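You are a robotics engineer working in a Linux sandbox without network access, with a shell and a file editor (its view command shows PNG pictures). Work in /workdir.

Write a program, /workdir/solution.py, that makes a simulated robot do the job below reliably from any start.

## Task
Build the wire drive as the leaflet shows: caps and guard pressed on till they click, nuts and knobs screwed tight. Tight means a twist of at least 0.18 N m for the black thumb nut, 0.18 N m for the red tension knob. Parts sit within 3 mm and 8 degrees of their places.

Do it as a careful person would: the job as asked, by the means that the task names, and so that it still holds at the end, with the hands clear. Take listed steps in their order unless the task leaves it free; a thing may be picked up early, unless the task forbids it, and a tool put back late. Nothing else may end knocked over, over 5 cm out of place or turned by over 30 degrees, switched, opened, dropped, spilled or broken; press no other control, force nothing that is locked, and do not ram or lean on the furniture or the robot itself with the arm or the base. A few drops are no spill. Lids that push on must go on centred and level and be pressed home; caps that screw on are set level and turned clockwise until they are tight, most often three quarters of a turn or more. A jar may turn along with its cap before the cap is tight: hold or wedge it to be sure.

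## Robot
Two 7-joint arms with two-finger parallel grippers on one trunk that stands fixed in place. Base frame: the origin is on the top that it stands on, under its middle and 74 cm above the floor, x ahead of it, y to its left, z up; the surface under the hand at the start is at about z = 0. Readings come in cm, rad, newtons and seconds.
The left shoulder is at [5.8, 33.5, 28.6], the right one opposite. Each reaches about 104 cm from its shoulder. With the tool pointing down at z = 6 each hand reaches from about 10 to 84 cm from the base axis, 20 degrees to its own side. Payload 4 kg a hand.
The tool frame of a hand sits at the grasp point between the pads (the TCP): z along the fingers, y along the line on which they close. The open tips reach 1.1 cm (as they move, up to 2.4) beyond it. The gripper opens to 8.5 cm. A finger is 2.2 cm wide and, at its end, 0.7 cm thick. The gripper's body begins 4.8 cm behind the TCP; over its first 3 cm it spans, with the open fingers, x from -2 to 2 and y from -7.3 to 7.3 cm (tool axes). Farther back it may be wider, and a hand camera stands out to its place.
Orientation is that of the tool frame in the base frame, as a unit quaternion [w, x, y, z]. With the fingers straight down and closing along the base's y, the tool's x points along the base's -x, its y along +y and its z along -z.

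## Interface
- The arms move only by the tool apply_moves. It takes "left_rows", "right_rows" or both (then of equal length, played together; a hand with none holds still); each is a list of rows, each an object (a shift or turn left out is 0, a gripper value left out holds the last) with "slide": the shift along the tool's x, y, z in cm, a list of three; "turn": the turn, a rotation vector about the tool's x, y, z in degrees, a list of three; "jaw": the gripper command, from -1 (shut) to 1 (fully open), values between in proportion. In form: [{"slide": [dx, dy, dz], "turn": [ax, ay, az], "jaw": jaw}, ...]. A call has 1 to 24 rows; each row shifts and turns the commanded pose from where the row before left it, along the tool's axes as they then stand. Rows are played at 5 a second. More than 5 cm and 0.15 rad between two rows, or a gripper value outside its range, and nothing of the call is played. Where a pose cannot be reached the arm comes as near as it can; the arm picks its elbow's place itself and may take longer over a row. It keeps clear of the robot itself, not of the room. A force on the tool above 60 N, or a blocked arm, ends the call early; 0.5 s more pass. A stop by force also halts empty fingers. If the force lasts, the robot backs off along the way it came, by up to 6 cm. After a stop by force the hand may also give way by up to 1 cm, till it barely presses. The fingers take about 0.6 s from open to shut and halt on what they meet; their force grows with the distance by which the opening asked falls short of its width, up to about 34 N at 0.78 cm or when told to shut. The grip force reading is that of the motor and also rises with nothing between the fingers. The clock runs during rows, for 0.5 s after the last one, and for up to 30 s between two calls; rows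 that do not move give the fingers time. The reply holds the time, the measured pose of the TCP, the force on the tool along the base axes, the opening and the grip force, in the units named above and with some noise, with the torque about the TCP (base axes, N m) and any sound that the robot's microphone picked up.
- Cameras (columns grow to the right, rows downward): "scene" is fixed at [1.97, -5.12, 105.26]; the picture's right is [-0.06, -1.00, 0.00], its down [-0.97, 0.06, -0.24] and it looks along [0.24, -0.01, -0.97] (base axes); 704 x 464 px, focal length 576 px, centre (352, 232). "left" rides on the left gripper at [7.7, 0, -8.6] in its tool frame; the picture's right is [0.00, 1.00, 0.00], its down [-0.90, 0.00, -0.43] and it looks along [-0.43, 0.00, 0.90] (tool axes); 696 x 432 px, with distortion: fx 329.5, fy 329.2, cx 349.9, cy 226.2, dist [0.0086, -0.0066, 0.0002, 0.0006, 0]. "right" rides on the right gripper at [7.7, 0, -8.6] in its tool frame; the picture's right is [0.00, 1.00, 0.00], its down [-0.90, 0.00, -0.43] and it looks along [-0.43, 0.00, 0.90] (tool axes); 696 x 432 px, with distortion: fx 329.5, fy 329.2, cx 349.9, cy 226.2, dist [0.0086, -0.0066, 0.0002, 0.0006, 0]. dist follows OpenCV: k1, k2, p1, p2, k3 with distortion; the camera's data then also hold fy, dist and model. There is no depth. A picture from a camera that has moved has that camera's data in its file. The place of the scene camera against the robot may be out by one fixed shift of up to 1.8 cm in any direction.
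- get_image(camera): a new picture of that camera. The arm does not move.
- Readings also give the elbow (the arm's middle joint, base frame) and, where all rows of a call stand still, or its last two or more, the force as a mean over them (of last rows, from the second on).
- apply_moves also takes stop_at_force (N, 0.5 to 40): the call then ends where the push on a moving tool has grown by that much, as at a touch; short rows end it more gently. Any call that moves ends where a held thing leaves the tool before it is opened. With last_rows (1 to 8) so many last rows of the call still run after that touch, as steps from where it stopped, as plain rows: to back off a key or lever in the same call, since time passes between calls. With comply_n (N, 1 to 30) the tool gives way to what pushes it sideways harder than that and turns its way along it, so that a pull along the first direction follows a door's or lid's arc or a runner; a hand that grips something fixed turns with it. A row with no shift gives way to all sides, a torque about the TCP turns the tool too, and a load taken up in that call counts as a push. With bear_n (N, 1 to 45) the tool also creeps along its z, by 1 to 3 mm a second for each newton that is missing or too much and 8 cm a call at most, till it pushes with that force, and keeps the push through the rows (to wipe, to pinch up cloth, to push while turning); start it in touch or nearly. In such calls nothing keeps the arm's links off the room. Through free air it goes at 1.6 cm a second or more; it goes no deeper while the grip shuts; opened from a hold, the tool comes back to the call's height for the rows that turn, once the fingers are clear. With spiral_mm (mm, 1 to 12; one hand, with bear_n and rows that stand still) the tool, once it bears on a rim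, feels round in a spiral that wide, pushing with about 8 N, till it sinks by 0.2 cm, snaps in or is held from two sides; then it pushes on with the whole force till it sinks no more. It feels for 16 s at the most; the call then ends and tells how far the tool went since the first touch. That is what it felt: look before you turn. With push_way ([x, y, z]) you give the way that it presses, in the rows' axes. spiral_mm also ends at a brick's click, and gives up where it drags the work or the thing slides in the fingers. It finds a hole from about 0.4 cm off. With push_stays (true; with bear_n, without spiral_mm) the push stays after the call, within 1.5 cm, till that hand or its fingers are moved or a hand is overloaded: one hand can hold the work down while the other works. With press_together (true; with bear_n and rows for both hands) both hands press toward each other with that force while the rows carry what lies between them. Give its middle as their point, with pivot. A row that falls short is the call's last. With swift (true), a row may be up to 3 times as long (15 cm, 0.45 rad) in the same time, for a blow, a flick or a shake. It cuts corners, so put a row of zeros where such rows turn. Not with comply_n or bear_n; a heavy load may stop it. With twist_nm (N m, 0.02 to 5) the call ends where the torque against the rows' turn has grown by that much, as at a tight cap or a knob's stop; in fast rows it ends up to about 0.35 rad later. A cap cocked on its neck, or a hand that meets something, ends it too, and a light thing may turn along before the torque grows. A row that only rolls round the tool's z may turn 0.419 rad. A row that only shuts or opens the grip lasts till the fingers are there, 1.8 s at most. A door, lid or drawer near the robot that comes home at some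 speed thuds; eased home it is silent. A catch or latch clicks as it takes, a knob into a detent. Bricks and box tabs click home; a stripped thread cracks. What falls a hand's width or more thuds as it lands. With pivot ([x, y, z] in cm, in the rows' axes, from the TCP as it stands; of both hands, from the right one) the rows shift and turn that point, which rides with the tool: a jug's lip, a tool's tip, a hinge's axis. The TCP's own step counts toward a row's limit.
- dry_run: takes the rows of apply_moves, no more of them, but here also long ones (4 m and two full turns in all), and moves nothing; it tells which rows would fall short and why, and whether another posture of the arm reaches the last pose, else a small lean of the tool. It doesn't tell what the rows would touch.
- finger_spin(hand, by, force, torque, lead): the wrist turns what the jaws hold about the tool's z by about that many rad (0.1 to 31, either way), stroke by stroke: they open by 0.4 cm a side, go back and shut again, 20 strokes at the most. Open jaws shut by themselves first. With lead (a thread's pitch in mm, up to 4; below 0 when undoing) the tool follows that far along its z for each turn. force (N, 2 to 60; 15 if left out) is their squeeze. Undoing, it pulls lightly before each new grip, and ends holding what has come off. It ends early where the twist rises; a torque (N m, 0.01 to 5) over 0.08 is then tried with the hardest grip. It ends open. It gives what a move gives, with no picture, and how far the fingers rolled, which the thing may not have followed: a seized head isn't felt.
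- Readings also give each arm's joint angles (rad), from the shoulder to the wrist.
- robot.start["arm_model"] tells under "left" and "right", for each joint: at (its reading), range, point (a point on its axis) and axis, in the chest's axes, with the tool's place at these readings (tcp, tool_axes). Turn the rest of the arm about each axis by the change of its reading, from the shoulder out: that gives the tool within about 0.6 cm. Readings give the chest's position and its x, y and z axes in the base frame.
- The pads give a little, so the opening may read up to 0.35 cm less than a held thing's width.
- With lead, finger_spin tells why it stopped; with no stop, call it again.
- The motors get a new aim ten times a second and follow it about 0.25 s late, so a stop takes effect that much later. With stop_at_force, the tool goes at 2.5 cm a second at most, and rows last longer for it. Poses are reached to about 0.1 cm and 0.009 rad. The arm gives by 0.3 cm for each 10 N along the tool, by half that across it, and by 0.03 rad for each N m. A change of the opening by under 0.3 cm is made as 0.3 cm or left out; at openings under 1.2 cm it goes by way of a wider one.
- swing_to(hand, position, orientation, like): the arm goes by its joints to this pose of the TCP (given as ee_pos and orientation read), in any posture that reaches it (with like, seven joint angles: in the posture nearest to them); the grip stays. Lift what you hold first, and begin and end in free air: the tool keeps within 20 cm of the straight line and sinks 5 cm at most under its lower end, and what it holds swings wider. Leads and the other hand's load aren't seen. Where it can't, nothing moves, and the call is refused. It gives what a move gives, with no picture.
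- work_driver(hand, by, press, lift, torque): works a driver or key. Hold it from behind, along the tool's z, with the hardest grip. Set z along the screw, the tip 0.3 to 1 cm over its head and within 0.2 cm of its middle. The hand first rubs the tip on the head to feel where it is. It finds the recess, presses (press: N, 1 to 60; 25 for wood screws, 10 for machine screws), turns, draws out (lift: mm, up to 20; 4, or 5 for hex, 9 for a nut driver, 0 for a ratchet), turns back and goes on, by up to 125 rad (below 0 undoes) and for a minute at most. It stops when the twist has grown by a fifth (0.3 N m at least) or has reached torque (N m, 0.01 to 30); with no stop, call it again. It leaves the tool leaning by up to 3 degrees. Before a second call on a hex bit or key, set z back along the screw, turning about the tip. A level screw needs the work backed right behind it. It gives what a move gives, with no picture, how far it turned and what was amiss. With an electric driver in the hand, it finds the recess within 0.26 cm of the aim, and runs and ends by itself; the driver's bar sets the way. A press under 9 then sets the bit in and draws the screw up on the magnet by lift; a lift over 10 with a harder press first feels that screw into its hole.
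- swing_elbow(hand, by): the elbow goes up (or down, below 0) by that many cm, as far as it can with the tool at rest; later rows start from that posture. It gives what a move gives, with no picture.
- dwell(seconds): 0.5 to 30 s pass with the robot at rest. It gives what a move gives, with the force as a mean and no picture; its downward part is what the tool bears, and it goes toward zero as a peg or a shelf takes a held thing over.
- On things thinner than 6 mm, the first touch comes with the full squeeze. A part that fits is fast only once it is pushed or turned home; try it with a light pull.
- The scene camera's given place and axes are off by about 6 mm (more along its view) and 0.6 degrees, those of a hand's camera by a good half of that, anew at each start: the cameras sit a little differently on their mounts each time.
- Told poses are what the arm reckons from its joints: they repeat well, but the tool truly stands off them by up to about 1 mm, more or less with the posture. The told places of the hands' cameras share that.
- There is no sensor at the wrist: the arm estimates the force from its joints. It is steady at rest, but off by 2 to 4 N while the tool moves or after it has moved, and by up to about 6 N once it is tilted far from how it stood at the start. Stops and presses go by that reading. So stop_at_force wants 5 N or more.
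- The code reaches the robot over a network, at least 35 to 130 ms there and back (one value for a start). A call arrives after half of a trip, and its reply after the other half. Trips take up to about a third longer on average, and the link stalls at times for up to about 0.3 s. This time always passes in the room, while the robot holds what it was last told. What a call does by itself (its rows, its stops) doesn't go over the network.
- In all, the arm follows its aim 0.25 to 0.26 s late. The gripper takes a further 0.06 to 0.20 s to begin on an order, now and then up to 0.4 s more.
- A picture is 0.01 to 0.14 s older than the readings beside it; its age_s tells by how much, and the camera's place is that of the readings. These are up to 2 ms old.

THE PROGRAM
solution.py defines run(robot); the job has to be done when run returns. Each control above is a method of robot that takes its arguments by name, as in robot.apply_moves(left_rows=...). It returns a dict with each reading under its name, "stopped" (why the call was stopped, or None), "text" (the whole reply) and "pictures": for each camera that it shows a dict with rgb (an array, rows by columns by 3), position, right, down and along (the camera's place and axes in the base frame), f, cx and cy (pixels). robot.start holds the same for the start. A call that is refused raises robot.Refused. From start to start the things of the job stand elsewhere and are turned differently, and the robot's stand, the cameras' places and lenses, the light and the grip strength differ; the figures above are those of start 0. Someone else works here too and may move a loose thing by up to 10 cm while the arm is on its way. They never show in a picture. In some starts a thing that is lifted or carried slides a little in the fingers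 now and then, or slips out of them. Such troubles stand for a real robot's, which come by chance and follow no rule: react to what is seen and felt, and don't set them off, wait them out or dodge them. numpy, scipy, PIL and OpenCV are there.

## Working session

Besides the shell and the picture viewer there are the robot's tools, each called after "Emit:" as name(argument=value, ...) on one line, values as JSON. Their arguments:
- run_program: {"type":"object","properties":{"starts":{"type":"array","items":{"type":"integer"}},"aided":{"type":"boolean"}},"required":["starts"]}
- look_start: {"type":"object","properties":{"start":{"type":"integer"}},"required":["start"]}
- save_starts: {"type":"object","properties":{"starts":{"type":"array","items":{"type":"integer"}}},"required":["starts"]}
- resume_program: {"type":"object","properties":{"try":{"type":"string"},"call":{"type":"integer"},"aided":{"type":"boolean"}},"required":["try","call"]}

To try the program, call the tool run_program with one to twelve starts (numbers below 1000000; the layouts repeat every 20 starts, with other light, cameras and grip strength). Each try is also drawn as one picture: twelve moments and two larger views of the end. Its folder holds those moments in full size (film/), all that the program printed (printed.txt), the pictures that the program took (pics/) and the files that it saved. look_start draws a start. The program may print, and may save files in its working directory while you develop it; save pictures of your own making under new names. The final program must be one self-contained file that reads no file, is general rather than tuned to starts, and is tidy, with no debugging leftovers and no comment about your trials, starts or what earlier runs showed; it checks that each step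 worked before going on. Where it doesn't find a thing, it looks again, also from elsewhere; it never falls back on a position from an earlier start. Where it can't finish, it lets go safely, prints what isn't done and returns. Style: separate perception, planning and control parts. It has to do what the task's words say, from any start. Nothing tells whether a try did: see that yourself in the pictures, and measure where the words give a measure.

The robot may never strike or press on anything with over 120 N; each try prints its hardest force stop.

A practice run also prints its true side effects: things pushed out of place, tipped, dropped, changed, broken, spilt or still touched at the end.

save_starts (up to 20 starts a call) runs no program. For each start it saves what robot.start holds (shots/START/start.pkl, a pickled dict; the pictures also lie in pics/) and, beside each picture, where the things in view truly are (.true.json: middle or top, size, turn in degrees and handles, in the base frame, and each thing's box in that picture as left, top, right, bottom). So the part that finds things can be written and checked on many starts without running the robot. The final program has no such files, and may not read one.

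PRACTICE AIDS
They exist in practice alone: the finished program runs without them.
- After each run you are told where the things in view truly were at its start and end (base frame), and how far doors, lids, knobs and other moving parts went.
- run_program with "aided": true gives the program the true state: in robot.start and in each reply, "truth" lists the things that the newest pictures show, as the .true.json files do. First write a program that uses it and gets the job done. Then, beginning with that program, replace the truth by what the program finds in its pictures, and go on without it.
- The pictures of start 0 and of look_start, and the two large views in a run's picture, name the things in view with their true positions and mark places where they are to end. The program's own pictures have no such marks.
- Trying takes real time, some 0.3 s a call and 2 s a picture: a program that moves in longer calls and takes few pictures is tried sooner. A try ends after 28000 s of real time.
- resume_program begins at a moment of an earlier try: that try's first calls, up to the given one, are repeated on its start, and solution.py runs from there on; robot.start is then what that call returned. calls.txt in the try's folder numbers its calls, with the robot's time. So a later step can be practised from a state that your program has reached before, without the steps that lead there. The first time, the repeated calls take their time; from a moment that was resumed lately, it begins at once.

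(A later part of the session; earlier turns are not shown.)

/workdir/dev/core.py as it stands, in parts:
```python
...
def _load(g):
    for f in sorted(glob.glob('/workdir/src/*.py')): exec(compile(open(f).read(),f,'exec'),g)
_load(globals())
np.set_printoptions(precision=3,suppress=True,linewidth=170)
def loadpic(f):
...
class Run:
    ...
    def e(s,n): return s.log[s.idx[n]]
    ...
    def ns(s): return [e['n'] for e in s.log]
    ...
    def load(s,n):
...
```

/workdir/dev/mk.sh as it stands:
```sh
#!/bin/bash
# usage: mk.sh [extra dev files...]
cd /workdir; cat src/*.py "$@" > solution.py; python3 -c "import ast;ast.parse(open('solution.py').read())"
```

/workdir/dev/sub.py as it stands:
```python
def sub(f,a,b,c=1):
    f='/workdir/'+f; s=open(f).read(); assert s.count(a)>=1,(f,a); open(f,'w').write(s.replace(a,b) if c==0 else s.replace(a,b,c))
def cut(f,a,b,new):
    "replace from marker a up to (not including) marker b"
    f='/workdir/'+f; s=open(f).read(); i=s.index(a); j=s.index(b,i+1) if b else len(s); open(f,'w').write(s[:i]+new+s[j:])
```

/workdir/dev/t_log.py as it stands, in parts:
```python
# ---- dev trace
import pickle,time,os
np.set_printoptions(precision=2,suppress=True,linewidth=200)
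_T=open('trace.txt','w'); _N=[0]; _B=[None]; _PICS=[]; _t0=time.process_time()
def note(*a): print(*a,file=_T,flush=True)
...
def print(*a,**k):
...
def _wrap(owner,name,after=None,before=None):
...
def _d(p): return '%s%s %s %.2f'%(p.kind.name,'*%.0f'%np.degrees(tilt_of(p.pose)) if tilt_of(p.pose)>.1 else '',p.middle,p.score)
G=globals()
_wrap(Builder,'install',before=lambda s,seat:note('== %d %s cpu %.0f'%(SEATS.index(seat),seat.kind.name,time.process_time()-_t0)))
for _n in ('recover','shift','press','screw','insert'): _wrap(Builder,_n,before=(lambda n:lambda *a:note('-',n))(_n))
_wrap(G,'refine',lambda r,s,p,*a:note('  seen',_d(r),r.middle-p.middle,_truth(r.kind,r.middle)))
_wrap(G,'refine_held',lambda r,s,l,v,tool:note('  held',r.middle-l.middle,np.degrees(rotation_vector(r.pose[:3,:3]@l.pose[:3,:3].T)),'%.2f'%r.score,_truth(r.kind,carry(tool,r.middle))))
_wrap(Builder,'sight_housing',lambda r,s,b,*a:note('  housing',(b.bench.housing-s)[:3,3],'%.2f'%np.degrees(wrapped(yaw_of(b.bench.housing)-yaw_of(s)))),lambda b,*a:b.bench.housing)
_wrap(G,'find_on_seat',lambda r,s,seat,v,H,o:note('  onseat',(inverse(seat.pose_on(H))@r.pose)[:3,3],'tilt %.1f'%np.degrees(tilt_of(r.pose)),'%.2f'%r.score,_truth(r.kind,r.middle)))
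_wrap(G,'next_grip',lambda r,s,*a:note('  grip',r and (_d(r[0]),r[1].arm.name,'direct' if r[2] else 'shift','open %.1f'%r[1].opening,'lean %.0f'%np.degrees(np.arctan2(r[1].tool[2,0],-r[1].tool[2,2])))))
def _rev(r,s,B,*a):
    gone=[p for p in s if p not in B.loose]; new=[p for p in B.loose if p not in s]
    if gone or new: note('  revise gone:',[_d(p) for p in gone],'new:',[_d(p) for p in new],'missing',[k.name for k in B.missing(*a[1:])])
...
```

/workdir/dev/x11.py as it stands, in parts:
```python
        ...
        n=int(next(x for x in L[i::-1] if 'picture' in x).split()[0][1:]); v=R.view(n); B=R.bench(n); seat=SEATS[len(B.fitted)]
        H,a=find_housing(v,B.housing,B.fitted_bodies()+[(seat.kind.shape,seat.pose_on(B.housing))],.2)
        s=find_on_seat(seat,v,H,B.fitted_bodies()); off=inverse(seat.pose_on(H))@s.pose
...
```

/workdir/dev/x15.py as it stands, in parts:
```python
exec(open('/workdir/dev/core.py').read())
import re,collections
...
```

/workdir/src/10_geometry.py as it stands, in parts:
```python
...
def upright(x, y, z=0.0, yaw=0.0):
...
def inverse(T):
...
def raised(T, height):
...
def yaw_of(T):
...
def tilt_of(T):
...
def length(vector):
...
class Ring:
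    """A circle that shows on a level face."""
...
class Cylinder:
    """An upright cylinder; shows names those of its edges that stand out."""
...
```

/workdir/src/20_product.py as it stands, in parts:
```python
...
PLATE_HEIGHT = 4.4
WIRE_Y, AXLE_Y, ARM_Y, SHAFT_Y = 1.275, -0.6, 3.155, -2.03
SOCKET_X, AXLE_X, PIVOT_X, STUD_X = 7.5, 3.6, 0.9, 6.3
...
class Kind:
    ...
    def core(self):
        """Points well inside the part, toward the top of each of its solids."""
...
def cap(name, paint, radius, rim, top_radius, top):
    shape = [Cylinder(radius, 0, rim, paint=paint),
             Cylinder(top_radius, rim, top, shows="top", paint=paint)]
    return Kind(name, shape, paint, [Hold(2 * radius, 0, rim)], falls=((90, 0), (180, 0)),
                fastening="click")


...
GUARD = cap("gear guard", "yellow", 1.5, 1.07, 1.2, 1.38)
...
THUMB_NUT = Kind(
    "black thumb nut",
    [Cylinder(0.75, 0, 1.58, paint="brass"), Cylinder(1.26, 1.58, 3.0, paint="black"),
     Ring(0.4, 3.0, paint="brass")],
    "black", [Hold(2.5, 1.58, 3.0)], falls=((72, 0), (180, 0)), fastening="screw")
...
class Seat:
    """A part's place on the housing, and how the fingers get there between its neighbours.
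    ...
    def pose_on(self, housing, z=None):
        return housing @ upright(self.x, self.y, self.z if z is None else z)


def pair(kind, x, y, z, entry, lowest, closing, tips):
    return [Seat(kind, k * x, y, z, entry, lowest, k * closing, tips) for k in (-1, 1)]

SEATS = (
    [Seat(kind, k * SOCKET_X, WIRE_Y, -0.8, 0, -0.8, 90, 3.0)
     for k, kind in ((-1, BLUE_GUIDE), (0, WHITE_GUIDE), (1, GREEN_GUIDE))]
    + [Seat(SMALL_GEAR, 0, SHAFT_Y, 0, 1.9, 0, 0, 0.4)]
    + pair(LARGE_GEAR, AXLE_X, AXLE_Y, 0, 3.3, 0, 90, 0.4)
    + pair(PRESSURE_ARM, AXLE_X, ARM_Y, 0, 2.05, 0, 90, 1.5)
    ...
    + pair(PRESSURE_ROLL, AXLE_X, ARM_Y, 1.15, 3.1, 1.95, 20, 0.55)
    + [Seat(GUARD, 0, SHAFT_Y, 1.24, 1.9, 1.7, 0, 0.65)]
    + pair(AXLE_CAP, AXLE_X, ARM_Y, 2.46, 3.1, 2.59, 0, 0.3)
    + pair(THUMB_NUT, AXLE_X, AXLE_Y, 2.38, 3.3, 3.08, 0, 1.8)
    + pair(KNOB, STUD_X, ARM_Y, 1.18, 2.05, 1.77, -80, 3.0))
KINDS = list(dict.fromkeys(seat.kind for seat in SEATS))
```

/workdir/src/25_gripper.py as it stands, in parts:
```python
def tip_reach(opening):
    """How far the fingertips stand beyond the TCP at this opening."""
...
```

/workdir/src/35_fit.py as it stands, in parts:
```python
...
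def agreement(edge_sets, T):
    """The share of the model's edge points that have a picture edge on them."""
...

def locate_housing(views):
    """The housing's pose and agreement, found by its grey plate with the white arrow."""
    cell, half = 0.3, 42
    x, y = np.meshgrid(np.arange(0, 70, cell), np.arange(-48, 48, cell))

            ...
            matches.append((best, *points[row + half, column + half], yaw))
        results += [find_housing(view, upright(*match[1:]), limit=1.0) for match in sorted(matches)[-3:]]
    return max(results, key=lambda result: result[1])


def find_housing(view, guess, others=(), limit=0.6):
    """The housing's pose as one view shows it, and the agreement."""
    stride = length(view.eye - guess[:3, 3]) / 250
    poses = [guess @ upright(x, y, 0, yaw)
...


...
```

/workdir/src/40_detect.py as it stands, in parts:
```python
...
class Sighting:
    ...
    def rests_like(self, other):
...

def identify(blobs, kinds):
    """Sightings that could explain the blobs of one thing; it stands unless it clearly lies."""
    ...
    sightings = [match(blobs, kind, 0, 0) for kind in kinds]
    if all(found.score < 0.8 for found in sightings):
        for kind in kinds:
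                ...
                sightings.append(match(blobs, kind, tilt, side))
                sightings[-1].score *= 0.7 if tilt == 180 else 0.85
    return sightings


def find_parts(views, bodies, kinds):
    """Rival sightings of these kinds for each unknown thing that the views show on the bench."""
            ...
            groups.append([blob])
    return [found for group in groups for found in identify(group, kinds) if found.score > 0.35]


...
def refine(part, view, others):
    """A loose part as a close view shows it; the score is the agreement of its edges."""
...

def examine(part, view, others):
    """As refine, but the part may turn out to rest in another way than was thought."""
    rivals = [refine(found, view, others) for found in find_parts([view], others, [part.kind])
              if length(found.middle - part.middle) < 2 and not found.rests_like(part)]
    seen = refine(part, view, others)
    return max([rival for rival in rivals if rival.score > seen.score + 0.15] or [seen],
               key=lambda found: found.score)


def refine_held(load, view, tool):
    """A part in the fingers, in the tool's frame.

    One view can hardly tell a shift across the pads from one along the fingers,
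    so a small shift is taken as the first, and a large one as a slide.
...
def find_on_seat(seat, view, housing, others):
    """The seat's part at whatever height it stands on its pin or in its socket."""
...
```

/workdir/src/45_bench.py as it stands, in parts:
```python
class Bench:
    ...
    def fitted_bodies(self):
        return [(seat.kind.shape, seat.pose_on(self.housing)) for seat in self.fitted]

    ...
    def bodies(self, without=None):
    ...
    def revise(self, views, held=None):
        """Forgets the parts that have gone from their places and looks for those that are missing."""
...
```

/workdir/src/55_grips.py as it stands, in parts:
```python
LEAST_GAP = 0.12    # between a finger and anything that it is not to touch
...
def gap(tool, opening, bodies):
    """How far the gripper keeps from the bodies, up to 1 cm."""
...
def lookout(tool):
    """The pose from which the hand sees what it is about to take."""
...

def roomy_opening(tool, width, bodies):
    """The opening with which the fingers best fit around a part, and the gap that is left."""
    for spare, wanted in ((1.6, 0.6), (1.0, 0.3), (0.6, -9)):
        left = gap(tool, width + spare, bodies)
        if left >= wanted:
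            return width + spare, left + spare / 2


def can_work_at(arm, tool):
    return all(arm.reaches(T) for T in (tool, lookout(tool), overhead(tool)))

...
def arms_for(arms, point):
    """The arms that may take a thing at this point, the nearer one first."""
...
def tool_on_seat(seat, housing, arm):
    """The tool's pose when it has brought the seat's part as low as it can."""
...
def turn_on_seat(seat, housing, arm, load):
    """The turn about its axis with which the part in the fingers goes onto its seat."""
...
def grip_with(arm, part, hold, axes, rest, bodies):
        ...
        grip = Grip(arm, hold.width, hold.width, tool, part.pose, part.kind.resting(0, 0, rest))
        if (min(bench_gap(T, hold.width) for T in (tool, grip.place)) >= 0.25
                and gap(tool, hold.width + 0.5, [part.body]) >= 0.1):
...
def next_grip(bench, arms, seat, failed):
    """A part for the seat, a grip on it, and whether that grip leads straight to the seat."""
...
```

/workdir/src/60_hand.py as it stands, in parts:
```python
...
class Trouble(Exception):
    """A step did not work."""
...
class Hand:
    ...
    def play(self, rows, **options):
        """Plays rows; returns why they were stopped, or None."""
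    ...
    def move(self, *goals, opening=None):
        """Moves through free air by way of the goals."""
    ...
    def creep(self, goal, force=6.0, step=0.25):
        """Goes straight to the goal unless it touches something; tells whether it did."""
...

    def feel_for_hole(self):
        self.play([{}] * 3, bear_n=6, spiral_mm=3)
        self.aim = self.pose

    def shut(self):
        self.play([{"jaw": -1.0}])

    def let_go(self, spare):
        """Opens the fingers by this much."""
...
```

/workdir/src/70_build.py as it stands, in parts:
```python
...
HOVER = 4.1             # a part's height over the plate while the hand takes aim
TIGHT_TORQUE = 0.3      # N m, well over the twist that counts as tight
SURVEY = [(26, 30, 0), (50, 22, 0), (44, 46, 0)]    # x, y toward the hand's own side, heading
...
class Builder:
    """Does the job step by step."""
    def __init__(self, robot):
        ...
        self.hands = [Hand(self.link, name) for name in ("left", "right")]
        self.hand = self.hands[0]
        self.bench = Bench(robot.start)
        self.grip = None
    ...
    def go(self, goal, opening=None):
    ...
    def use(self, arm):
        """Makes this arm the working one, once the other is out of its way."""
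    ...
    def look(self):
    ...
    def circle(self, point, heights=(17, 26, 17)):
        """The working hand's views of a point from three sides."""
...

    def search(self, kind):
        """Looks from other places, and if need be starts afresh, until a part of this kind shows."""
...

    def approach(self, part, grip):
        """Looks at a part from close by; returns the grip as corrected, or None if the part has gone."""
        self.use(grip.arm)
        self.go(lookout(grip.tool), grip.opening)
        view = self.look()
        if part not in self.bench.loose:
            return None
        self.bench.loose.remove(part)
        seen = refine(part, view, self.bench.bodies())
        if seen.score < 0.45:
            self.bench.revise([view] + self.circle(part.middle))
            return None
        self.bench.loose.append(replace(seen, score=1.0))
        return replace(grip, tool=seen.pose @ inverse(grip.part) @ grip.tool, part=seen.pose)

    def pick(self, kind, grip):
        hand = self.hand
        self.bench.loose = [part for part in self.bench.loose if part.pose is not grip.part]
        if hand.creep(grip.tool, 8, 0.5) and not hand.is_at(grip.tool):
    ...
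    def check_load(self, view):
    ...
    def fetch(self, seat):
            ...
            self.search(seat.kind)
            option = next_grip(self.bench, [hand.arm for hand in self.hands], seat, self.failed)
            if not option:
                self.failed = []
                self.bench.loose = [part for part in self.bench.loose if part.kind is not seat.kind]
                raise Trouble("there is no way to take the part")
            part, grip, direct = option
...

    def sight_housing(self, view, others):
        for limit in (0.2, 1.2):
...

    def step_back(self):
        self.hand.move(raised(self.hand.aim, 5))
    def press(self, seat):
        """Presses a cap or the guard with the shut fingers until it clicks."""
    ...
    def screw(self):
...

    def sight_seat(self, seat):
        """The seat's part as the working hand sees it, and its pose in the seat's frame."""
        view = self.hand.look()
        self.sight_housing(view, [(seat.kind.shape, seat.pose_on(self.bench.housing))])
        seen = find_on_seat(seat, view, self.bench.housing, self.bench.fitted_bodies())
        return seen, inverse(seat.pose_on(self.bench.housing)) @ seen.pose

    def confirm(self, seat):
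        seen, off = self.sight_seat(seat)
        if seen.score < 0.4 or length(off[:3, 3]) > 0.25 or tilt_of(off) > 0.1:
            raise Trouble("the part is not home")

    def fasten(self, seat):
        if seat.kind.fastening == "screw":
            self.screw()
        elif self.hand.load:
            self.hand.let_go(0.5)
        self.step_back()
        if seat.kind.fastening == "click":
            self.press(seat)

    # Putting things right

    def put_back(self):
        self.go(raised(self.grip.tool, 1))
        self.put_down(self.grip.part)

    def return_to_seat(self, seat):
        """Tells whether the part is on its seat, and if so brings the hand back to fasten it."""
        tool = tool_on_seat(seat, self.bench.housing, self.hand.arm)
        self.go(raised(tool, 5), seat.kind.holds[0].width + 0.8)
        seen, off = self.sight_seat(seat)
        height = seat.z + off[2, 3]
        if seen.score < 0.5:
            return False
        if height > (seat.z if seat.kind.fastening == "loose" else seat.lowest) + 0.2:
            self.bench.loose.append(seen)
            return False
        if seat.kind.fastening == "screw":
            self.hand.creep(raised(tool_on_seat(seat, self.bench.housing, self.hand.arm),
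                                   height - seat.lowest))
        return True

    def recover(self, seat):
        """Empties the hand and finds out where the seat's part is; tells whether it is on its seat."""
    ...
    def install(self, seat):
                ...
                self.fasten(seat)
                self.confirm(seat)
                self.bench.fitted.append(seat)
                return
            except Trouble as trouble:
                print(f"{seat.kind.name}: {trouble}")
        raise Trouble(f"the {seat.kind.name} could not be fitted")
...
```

```bash
cd /workdir && python3 - <<'E'
exec(open('/workdir/dev/sub.py').read())
# product
sub('src/20_product.py','Seat(GUARD, 0, SHAFT_Y, 1.24, 1.9, 1.7, 0, 0.65)','Seat(GUARD, 0, SHAFT_Y, 1.24, 1.9, 1.67, 0, 0.7)')
sub('src/20_product.py','pair(THUMB_NUT, AXLE_X, AXLE_Y, 2.38, 3.3, 3.08, 0, 1.8)','pair(THUMB_NUT, AXLE_X, AXLE_Y, 2.38, 3.3, 3.02, 0, 1.8)')
sub('src/20_product.py','''             Cylinder(top_radius, rim, top, shows="top", paint=paint)]''','''             Cylinder(top_radius, rim, top, shows="top", paint=paint), Ring(0.5, 0)]''')
sub('src/20_product.py','''KINDS = list(dict.fromkeys(seat.kind for seat in SEATS))
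''','')
sub('dev/core.py','_load(globals())\n','_load(globals()); KINDS=list(dict.fromkeys(seat.kind for seat in SEATS))\n')
sub('dev/t_log.py','import pickle,time,os\n','import pickle,time,os\nKINDS=list(dict.fromkeys(seat.kind for seat in SEATS))\n')
sub('dev/t_log.py',"_wrap(G,'refine',","_wrap(G,'examine',")
# examine
cut('src/40_detect.py','def examine','def refine_held','''def examine(part, view, others):
    """As refine, but the part may turn out to rest in another way than was thought."""
    rivals = [(found.score, refine(found, view, others))
              for found in find_parts([view], others, [part.kind], thorough=True)
              if length(found.middle - part.middle) < 2]
    if rivals:
        _, best = max(rivals, key=lambda rival: rival[0] * rival[1].score)
        if not best.rests_like(part):
            return best
    return refine(part, view, others)


''')
sub('src/40_detect.py','def identify(blobs, kinds):','def identify(blobs, kinds, thorough):')
sub('src/40_detect.py','    if all(found.score < 0.8 for found in sightings):','    if thorough or all(found.score < 0.8 for found in sightings):')
sub('src/40_detect.py','sightings[-1].score *= 0.7 if tilt == 180 else 0.85','sightings[-1].score *= 0.85 if thorough or tilt < 80 else 0.7')
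sub('src/40_detect.py','def find_parts(views, bodies, kinds):','def find_parts(views, bodies, kinds, thorough=False):')
sub('src/40_detect.py','''    return [found for group in groups for found in identify(group, kinds) if found.score > 0.35]''','''    return [found for group in groups for found in identify(group, kinds, thorough)
            if found.score > 0.35]''')
# housing with fitted parts
sub('src/35_fit.py','def locate_housing(views):','def locate_housing(views, fitted=()):')
sub('src/35_fit.py','''        results += [find_housing(view, upright(*match[1:]), limit=1.0) for match in sorted(matches)[-3:]]''','''        results += [find_housing(view, upright(*match[1:]), fitted, limit=1.0)
                    for match in sorted(matches)[-3:]]''')
sub('src/35_fit.py','''def find_housing(view, guess, others=(), limit=0.6):
    """The housing's pose as one view shows it, and the agreement."""
''','''def find_housing(view, guess, fitted=(), others=(), limit=0.6):
    """The pose of the housing with these seats filled as one view shows it, and the agreement."""
    others = [seat.body_on(guess) for seat in fitted] + list(others)
''')
sub('src/20_product.py','''        return housing @ upright(self.x, self.y, self.z if z is None else z)
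''','''        return housing @ upright(self.x, self.y, self.z if z is None else z)

    def body_on(self, housing):
        return self.kind.shape, self.pose_on(housing)
''')
sub('src/45_bench.py','[(seat.kind.shape, seat.pose_on(self.housing)) for seat in self.fitted]','[seat.body_on(self.housing) for seat in self.fitted]')
# planner
cut('src/55_grips.py','def roomy_opening','def can_work_at','''def roomy_opening(tool, width, bodies):
    """The opening with which the fingers best fit around a part, and the gap that is left."""
    for spare, wanted in ((1.6, 0.6), (1.0, 0.3), (0.6, 0.0)):
        left = gap(tool, width + spare, bodies)
        if left >= wanted:
            break
    return width + spare, left + spare / 2


''')
sub('src/55_grips.py','for T in (tool, grip.place)) >= 0.25','for T in (tool, grip.place)) >= LEAST_GAP')
# hand
cut('src/60_hand.py','    def feel_for_hole','    def shut','''    def feel_for_hole(self):
        """Feels round in a spiral; tells whether the part sank or was caught at the sides."""
        start = self.pose
        stop = self.play([{}] * 3, bear_n=6, spiral_mm=3)
        self.aim = self.pose
        return bool(stop) or length((self.pose - start)[:2, 3]) < 0.15

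''')
# builder
cut('src/70_build.py','    def approach','    def pick','''    def approach(self, part, grip):
        """Looks at a part from close by; returns the grip as corrected, or None if it is void."""
        self.use(grip.arm)
        self.go(lookout(grip.tool), grip.opening)
        view = self.look()
        if part not in self.bench.loose:
            return None
        seen = examine(part, view, self.bench.bodies(without=part))
        if seen.score < 0.45:
            self.reconsider(part)
            return None
        self.bench.loose.remove(part)
        self.bench.loose.append(replace(seen, score=1.0))
        if not seen.rests_like(part):
            return None
        return replace(grip, tool=seen.pose @ inverse(grip.part) @ grip.tool, part=seen.pose)

''')
sub('src/70_build.py','''    def search(self, kind):''','''    def reconsider(self, part):
        """Forgets a doubtful sighting and looks at its place from all round."""
        self.use(arms_for(self.arms, part.middle)[0])
        views = self.circle(part.middle)
        self.bench.loose.remove(part)
        self.bench.revise(views)

    def search(self, kind):''')
sub('src/70_build.py','''        self.hand = self.hands[0]
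''','''        self.arms = [hand.arm for hand in self.hands]
        self.hand = self.hands[0]
''')
sub('src/70_build.py','''            option = next_grip(self.bench, [hand.arm for hand in self.hands], seat, self.failed)
            if not option:
                self.failed = []
                self.bench.loose = [part for part in self.bench.loose if part.kind is not seat.kind]
''','''            option = next_grip(self.bench, self.arms, seat, self.failed)
            if not option:
                self.failed = []
                self.reconsider(min((part for part in self.bench.loose if part.kind is seat.kind),
                                    key=lambda part: part.score))
''')
cut('src/70_build.py','    def sight_housing','    def step_back','''    def sight_housing(self, view, other):
        """Corrects the housing's pose by a view in which this other body hides some of it."""
        bench = self.bench
        for limit, needed in ((0.2, 0.55), (1.2, 0.6)):
            housing, agreed = find_housing(view, bench.housing, bench.fitted, [other], limit)
            if agreed > needed:
                bench.housing = housing
                return
        housing, agreed = locate_housing(self.circle(bench.housing[:3, 3], (26, 30, 26)), bench.fitted)
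        if agreed > 0.6:
            bench.housing = upright(*housing[:2, 3], PLATE_HEIGHT, yaw_of(housing))
        raise Trouble("the housing was not where it had been")

    def depth_left(self, seat):
        """How much lower the fingers can bring the part."""
        tool = inverse(self.bench.housing) @ self.hand.pose
        if seat.drops:
            return tool[2, 3] - tip_reach(self.hand.opening) - seat.tips - seat.lowest
        return (tool @ self.hand.load.pose)[2, 3] - seat.lowest

    def lower(self, seat):
        """Lowers the part, feeling for its hole where it is blocked; tells whether it got down."""
        hand = self.hand
        slack = 0.2 if seat.drops else min(UNSEEN_SLIDE, (seat.entry - seat.lowest) / 2)
        for _ in range(4):
            start = self.depth_left(seat)
            hand.creep(raised(hand.aim, -start - (0 if seat.drops else 0.35)), 6, 0.2)
            blocked = self.depth_left(seat) > max(slack, start - 0.55)
            if blocked and hand.feel_for_hole() and not seat.drops:
                slack = UNSEEN_SLIDE
            if self.depth_left(seat) < slack:
                return True
        return False

    def insert(self, seat):
        """Brings the part in the fingers down onto its pin or into its socket."""
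        hand, bench = self.hand, self.bench
        turn = turn_on_seat(seat, bench.housing, hand.arm, hand.load)

        def tool_at(z):
            return seat.pose_on(bench.housing, z) @ turn @ inverse(hand.load.pose)

        self.go(tool_at(HOVER))
        view = hand.look()
        self.check_load(view)
        self.sight_housing(view, (seat.kind.shape, hand.pose @ hand.load.pose))
        hand.move(tool_at(seat.entry + 0.35))
        if not self.lower(seat):
            if hand.creep(raised(hand.aim, HOVER - seat.lowest - self.depth_left(seat)), 12):
                hand.let_go(0.5)
            raise Trouble("the part does not go onto its seat")

''')
cut('src/70_build.py','    def sight_seat','    # Putting things right','''    def sight_seat(self, seat):
        """The seat's part as the working hand sees it, and its height over the plate."""
        view = self.hand.look()
        self.sight_housing(view, seat.body_on(self.bench.housing))
        seen = find_on_seat(seat, view, self.bench.housing, self.bench.fitted_bodies())
        return seen, (inverse(self.bench.housing) @ seen.pose)[2, 3]

    def confirm(self, seat, z):
        """Checks that the part sits level on its seat at about this height."""
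        seen, height = self.sight_seat(seat)
        if seen.score < 0.5 or height > z + HEIGHT_DOUBT or tilt_of(seen.pose) > 0.1:
            raise Trouble("the part is not on its seat as it should be")

    def fasten(self, seat):
        if seat.kind.fastening == "screw":
            self.screw()
        elif self.hand.load:
            self.hand.let_go(0.5)
        self.step_back()
        if seat.kind.fastening == "click":
            self.confirm(seat, seat.lowest)
            self.press(seat)
        self.confirm(seat, seat.z)

''')
cut('src/70_build.py','    def return_to_seat','    def recover','''    def return_to_seat(self, seat):
        """Tells whether the part is on its seat, and if so brings the hand back to fasten it."""
        tool = tool_on_seat(seat, self.bench.housing, self.hand.arm)
        self.go(raised(tool, 5), seat.kind.holds[0].width + 0.8)
        seen, height = self.sight_seat(seat)
        if seen.score < 0.57:
            return False
        if height > (seat.z if seat.kind.fastening == "loose" else seat.lowest) + HEIGHT_DOUBT:
            self.bench.loose.append(seen)
            return False
        if seat.kind.fastening == "screw":
            tool = tool_on_seat(seat, self.bench.housing, self.hand.arm)
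            self.hand.creep(raised(tool, min(height - seat.lowest, 0)))
        return True

''')
sub('src/70_build.py','''                self.confirm(seat)
''','')
sub('src/70_build.py','''TIGHT_TORQUE =''','''UNSEEN_SLIDE = 0.45     # how far a part may have slid in the fingers since the last look
HEIGHT_DOUBT = 0.4      # how far off one view may put the height of a part on its seat
TIGHT_TORQUE =''')
E
sed -i 's/find_housing(v,B.housing,B.fitted_bodies()+\[(seat.kind.shape,seat.pose_on(B.housing))\],.2)/find_housing(v,B.housing,B.fitted+[seat],limit=.2)/' dev/x11.py
dev/mk.sh; python3 dev/lint.py | tail -5; python3 dev/x15.py 019; python3 dev/x8.py 019 | grep -v leaflet
cat > dev/x16.py <<'E'
exec(open('/workdir/dev/core.py').read())
np.set_printoptions(precision=2,suppress=True); rng=np.random.default_rng(0); out=[]
for r in ['019_start3','019_start4','019_start9']:
    R=Run(r)
    for n in R.ns()[14::5]:
        B=R.bench(n); e=R.e(n)
        if length((e['pose']-B.housing)[:2,3])>10 or e['load']: continue
        v=R.view(n); res=[]
        for d in (0,.6,1.0,2,4):
            a=rng.uniform(0,6.28); g=B.housing@upright(d*np.cos(a),d*np.sin(a),0,rng.normal()*.02*d)
            H,ag=find_housing(v,g,SEATS[:e['fitted']+1],limit=.2); H2,ag2=find_housing(v,g,SEATS[:e['fitted']+1],limit=1.2); res.append('%.2f(%.1f) %.2f(%.1f)'%(ag,length((H-B.housing)[:3,3]),ag2,length((H2-B.housing)[:3,3])))
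        H,ag=locate_housing([v],SEATS[:e['fitted']+1])
        print(n,e['fitted'],' | '.join(res),'loc %.2f(%.1f)'%(ag,length((H-B.housing)[:3,3])))
E
python3 dev/x16.py
```

```text
undefined set()
unused ['run']
self attrs unknown set()
long lines 19
start6 129 pressure arm [90.  0.] 0.35 0.99
start9 26 blue wire guide [180.   0.] 0.97 0.98
blue wire guide 12 [0.95 0.96 0.99 1.  ]
white wire guide 13 [0.92 0.93 0.96 0.99]
green wire guide 13 [0.93 0.94 0.97 1.  ]
small gear 15 [0.63 0.65 0.67 0.73]
large gear 26 [0.58 0.64 0.7  0.78]
pressure arm 27 [0.77 0.9  0.96 1.  ]
grooved feed roll 26 [0.85 0.88 0.93 1.  ]
pressure roll 24 [0.82 0.84 0.92 1.  ]
gear guard 14 [0.9  0.9  0.92 0.97]
axle cap 20 [0.81 0.83 0.86 0.93]
black thumb nut 28 [0.26 0.94 0.97 0.99]
red tension knob*79 21 [0.55 0.78 0.85 0.94]
red tension knob 15 [0.78 0.78 0.8  0.83]
pressure arm*90 1 [0.99 0.99 0.99 0.99]
blue wire guide*180 1 [0.98 0.98 0.98 0.98]
     black thumb nut [42.57 16.68  1.5 ] 0 0.5
     black thumb nut [10.76  4.73  1.5 ] 0 0.55
     pressure arm [ 15.55 -43.04   1.08] 115 0.59
    OFF pressure arm [15.5, -42.5, 1.6] 0.54
     blue wire guide [31.48 12.62  2.  ] 0 0.5
79 2 0.92(0.0) 0.92(0.0) | 0.74(0.5) 0.93(0.0) | 0.54(0.7) 0.82(0.0) | 0.31(1.9) 0.52(0.2) | 0.33(4.1) 0.29(4.6) loc 0.37(3.5)
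214 6 0.89(0.0) 0.89(0.0) | 0.38(0.6) 0.85(0.0) | 0.35(1.3) 0.85(0.0) | 0.26(1.9) 0.36(1.3) | 0.14(3.9) 0.31(2.7) loc 0.90(0.0)
273 9 0.76(0.0) 0.76(0.0) | 0.51(0.5) 0.57(0.1) | 0.45(0.9) 0.55(0.1) | 0.37(1.9) 0.39(0.7) | 0.30(3.8) 0.43(2.6) loc 0.77(0.0)
394 16 0.67(0.1) 0.61(0.6) | 0.47(0.5) 0.60(0.6) | 0.46(1.0) 0.63(0.1) | 0.33(2.1) 0.46(1.1) | 0.27(4.1) 0.36(2.9) loc 0.59(0.6)
419 17 0.92(0.1) 0.92(0.1) | 0.64(0.5) 0.91(0.1) | 0.42(1.1) 0.82(0.1) | 0.19(2.3) 0.30(1.0) | 0.19(3.8) 0.24(2.6) loc 0.88(0.1)
443 18 0.92(0.1) 0.92(0.1) | 0.64(0.4) 0.90(0.2) | 0.28(1.3) 0.73(0.1) | 0.37(1.9) 0.55(2.9) | 0.24(4.1) 0.22(3.9) loc 0.23(3.5)
36 0 0.89(0.0) 0.89(0.0) | 0.76(0.0) 0.87(0.0) | 0.29(0.9) 0.85(0.0) | 0.13(2.1) 0.26(0.6) | 0.15(4.1) 0.15(4.2) loc 0.87(0.0)
178 9 0.66(0.0) 0.54(0.5) | 0.44(0.1) 0.56(0.5) | 0.40(1.0) 0.62(0.0) | 0.26(1.8) 0.55(1.2) | 0.26(3.9) 0.36(2.9) loc 0.33(1.1)
286 13 0.87(0.0) 0.87(0.0) | 0.70(0.4) 0.84(0.0) | 0.39(0.7) 0.84(0.0) | 0.40(1.9) 0.47(1.8) | 0.27(4.0) 0.25(3.4) loc 0.27(8.2)
312 14 0.89(0.1) 0.89(0.1) | 0.62(0.4) 0.87(0.1) | 0.63(0.7) 0.84(0.1) | 0.18(1.8) 0.40(0.4) | 0.24(4.0) 0.37(2.6) loc 0.26(7.2)
114 4 0.88(0.0) 0.88(0.0) | 0.17(0.6) 0.86(0.0) | 0.26(0.8) 0.85(0.0) | 0.15(2.0) 0.48(0.7) | 0.14(3.7) 0.45(2.8) loc 0.86(0.0)
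216 11 0.89(0.0) 0.89(0.0) | 0.44(0.8) 0.86(0.0) | 0.44(0.8) 0.84(0.0) | 0.31(1.9) 0.55(0.7) | 0.23(4.1) 0.31(4.0) loc 0.27(4.5)
241 12 0.89(0.0) 0.89(0.0) | 0.55(0.3) 0.85(0.0) | 0.28(0.7) 0.84(0.0) | 0.26(2.4) 0.53(0.3) | 0.17(3.7) 0.24(3.9) loc 0.87(0.0)
377 18 0.74(0.2) 0.73(0.2) | 0.27(0.7) 0.70(0.2) | 0.30(1.0) 0.64(0.2) | 0.16(1.8) 0.26(1.4) | 0.18(3.9) 0.20(4.1) loc 0.20(4.9)
```

```bash
cd /workdir && python3 - <<'E'
exec(open('/workdir/dev/sub.py').read())
cut('src/70_build.py','        for limit, needed in','        housing, agreed = locate_housing(self.circle','''        near, wide = (find_housing(view, bench.housing, bench.fitted, [other], limit)
                      for limit in (0.2, 1.2))
        housing, agreed = wide if wide[1] > near[1] + 0.08 else near
        if agreed > 0.57:
            bench.housing = housing
            return
''')
sub('src/35_fit.py','sorted(matches)[-3:]','sorted(matches)[-5:]')
sub('src/70_build.py','''    except Trouble as trouble:
        left =''','''    except Exception as trouble:
        left =''')
sub('dev/t_log.py',"G=globals()\n","""G=globals()
_build=Builder.build
def _bld(self):
    try: _build(self)
    except Exception as e:
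        if not isinstance(e,Trouble):
            import traceback; note(traceback.format_exc())
        raise
Builder.build=_bld
""")
E
grep -h -B3 -A3 "seen black thumb nut.* 0\.[23]" runs/019*/trace.txt | cut -c1-150; dev/mk.sh dev/t_log.py; python3 -c "exec(open('solution.py').read().replace('trace.txt','/tmp/t.txt'))"
```

```text
  grip ('black thumb nut [36.18 48.16  1.5 ] 1.00', 'left', 'direct', 'open 4.1', 'lean 0')
 #322 828s apply l 3  [36.2  48.19 10.7 ] h26 w3.99 F [2.9, -1.8, 1.3] 
 #323 picture left
  seen black thumb nut [36.17 48.23  1.5 ] 0.26 [-0.    0.06 -0.  ] TRUE-d [ -4.57 -41.33   6.8 ] tilt 0
 #324 831s apply l 13  [36.77 46.25 16.97] h107 w3.99 F [0.8, -1.4, -1.5] 
 #325 picture left
 #326 834s apply l 13  [34.41 47.25 25.98] h27 w3.99 F [1.0, -2.2, -1.9] 
```

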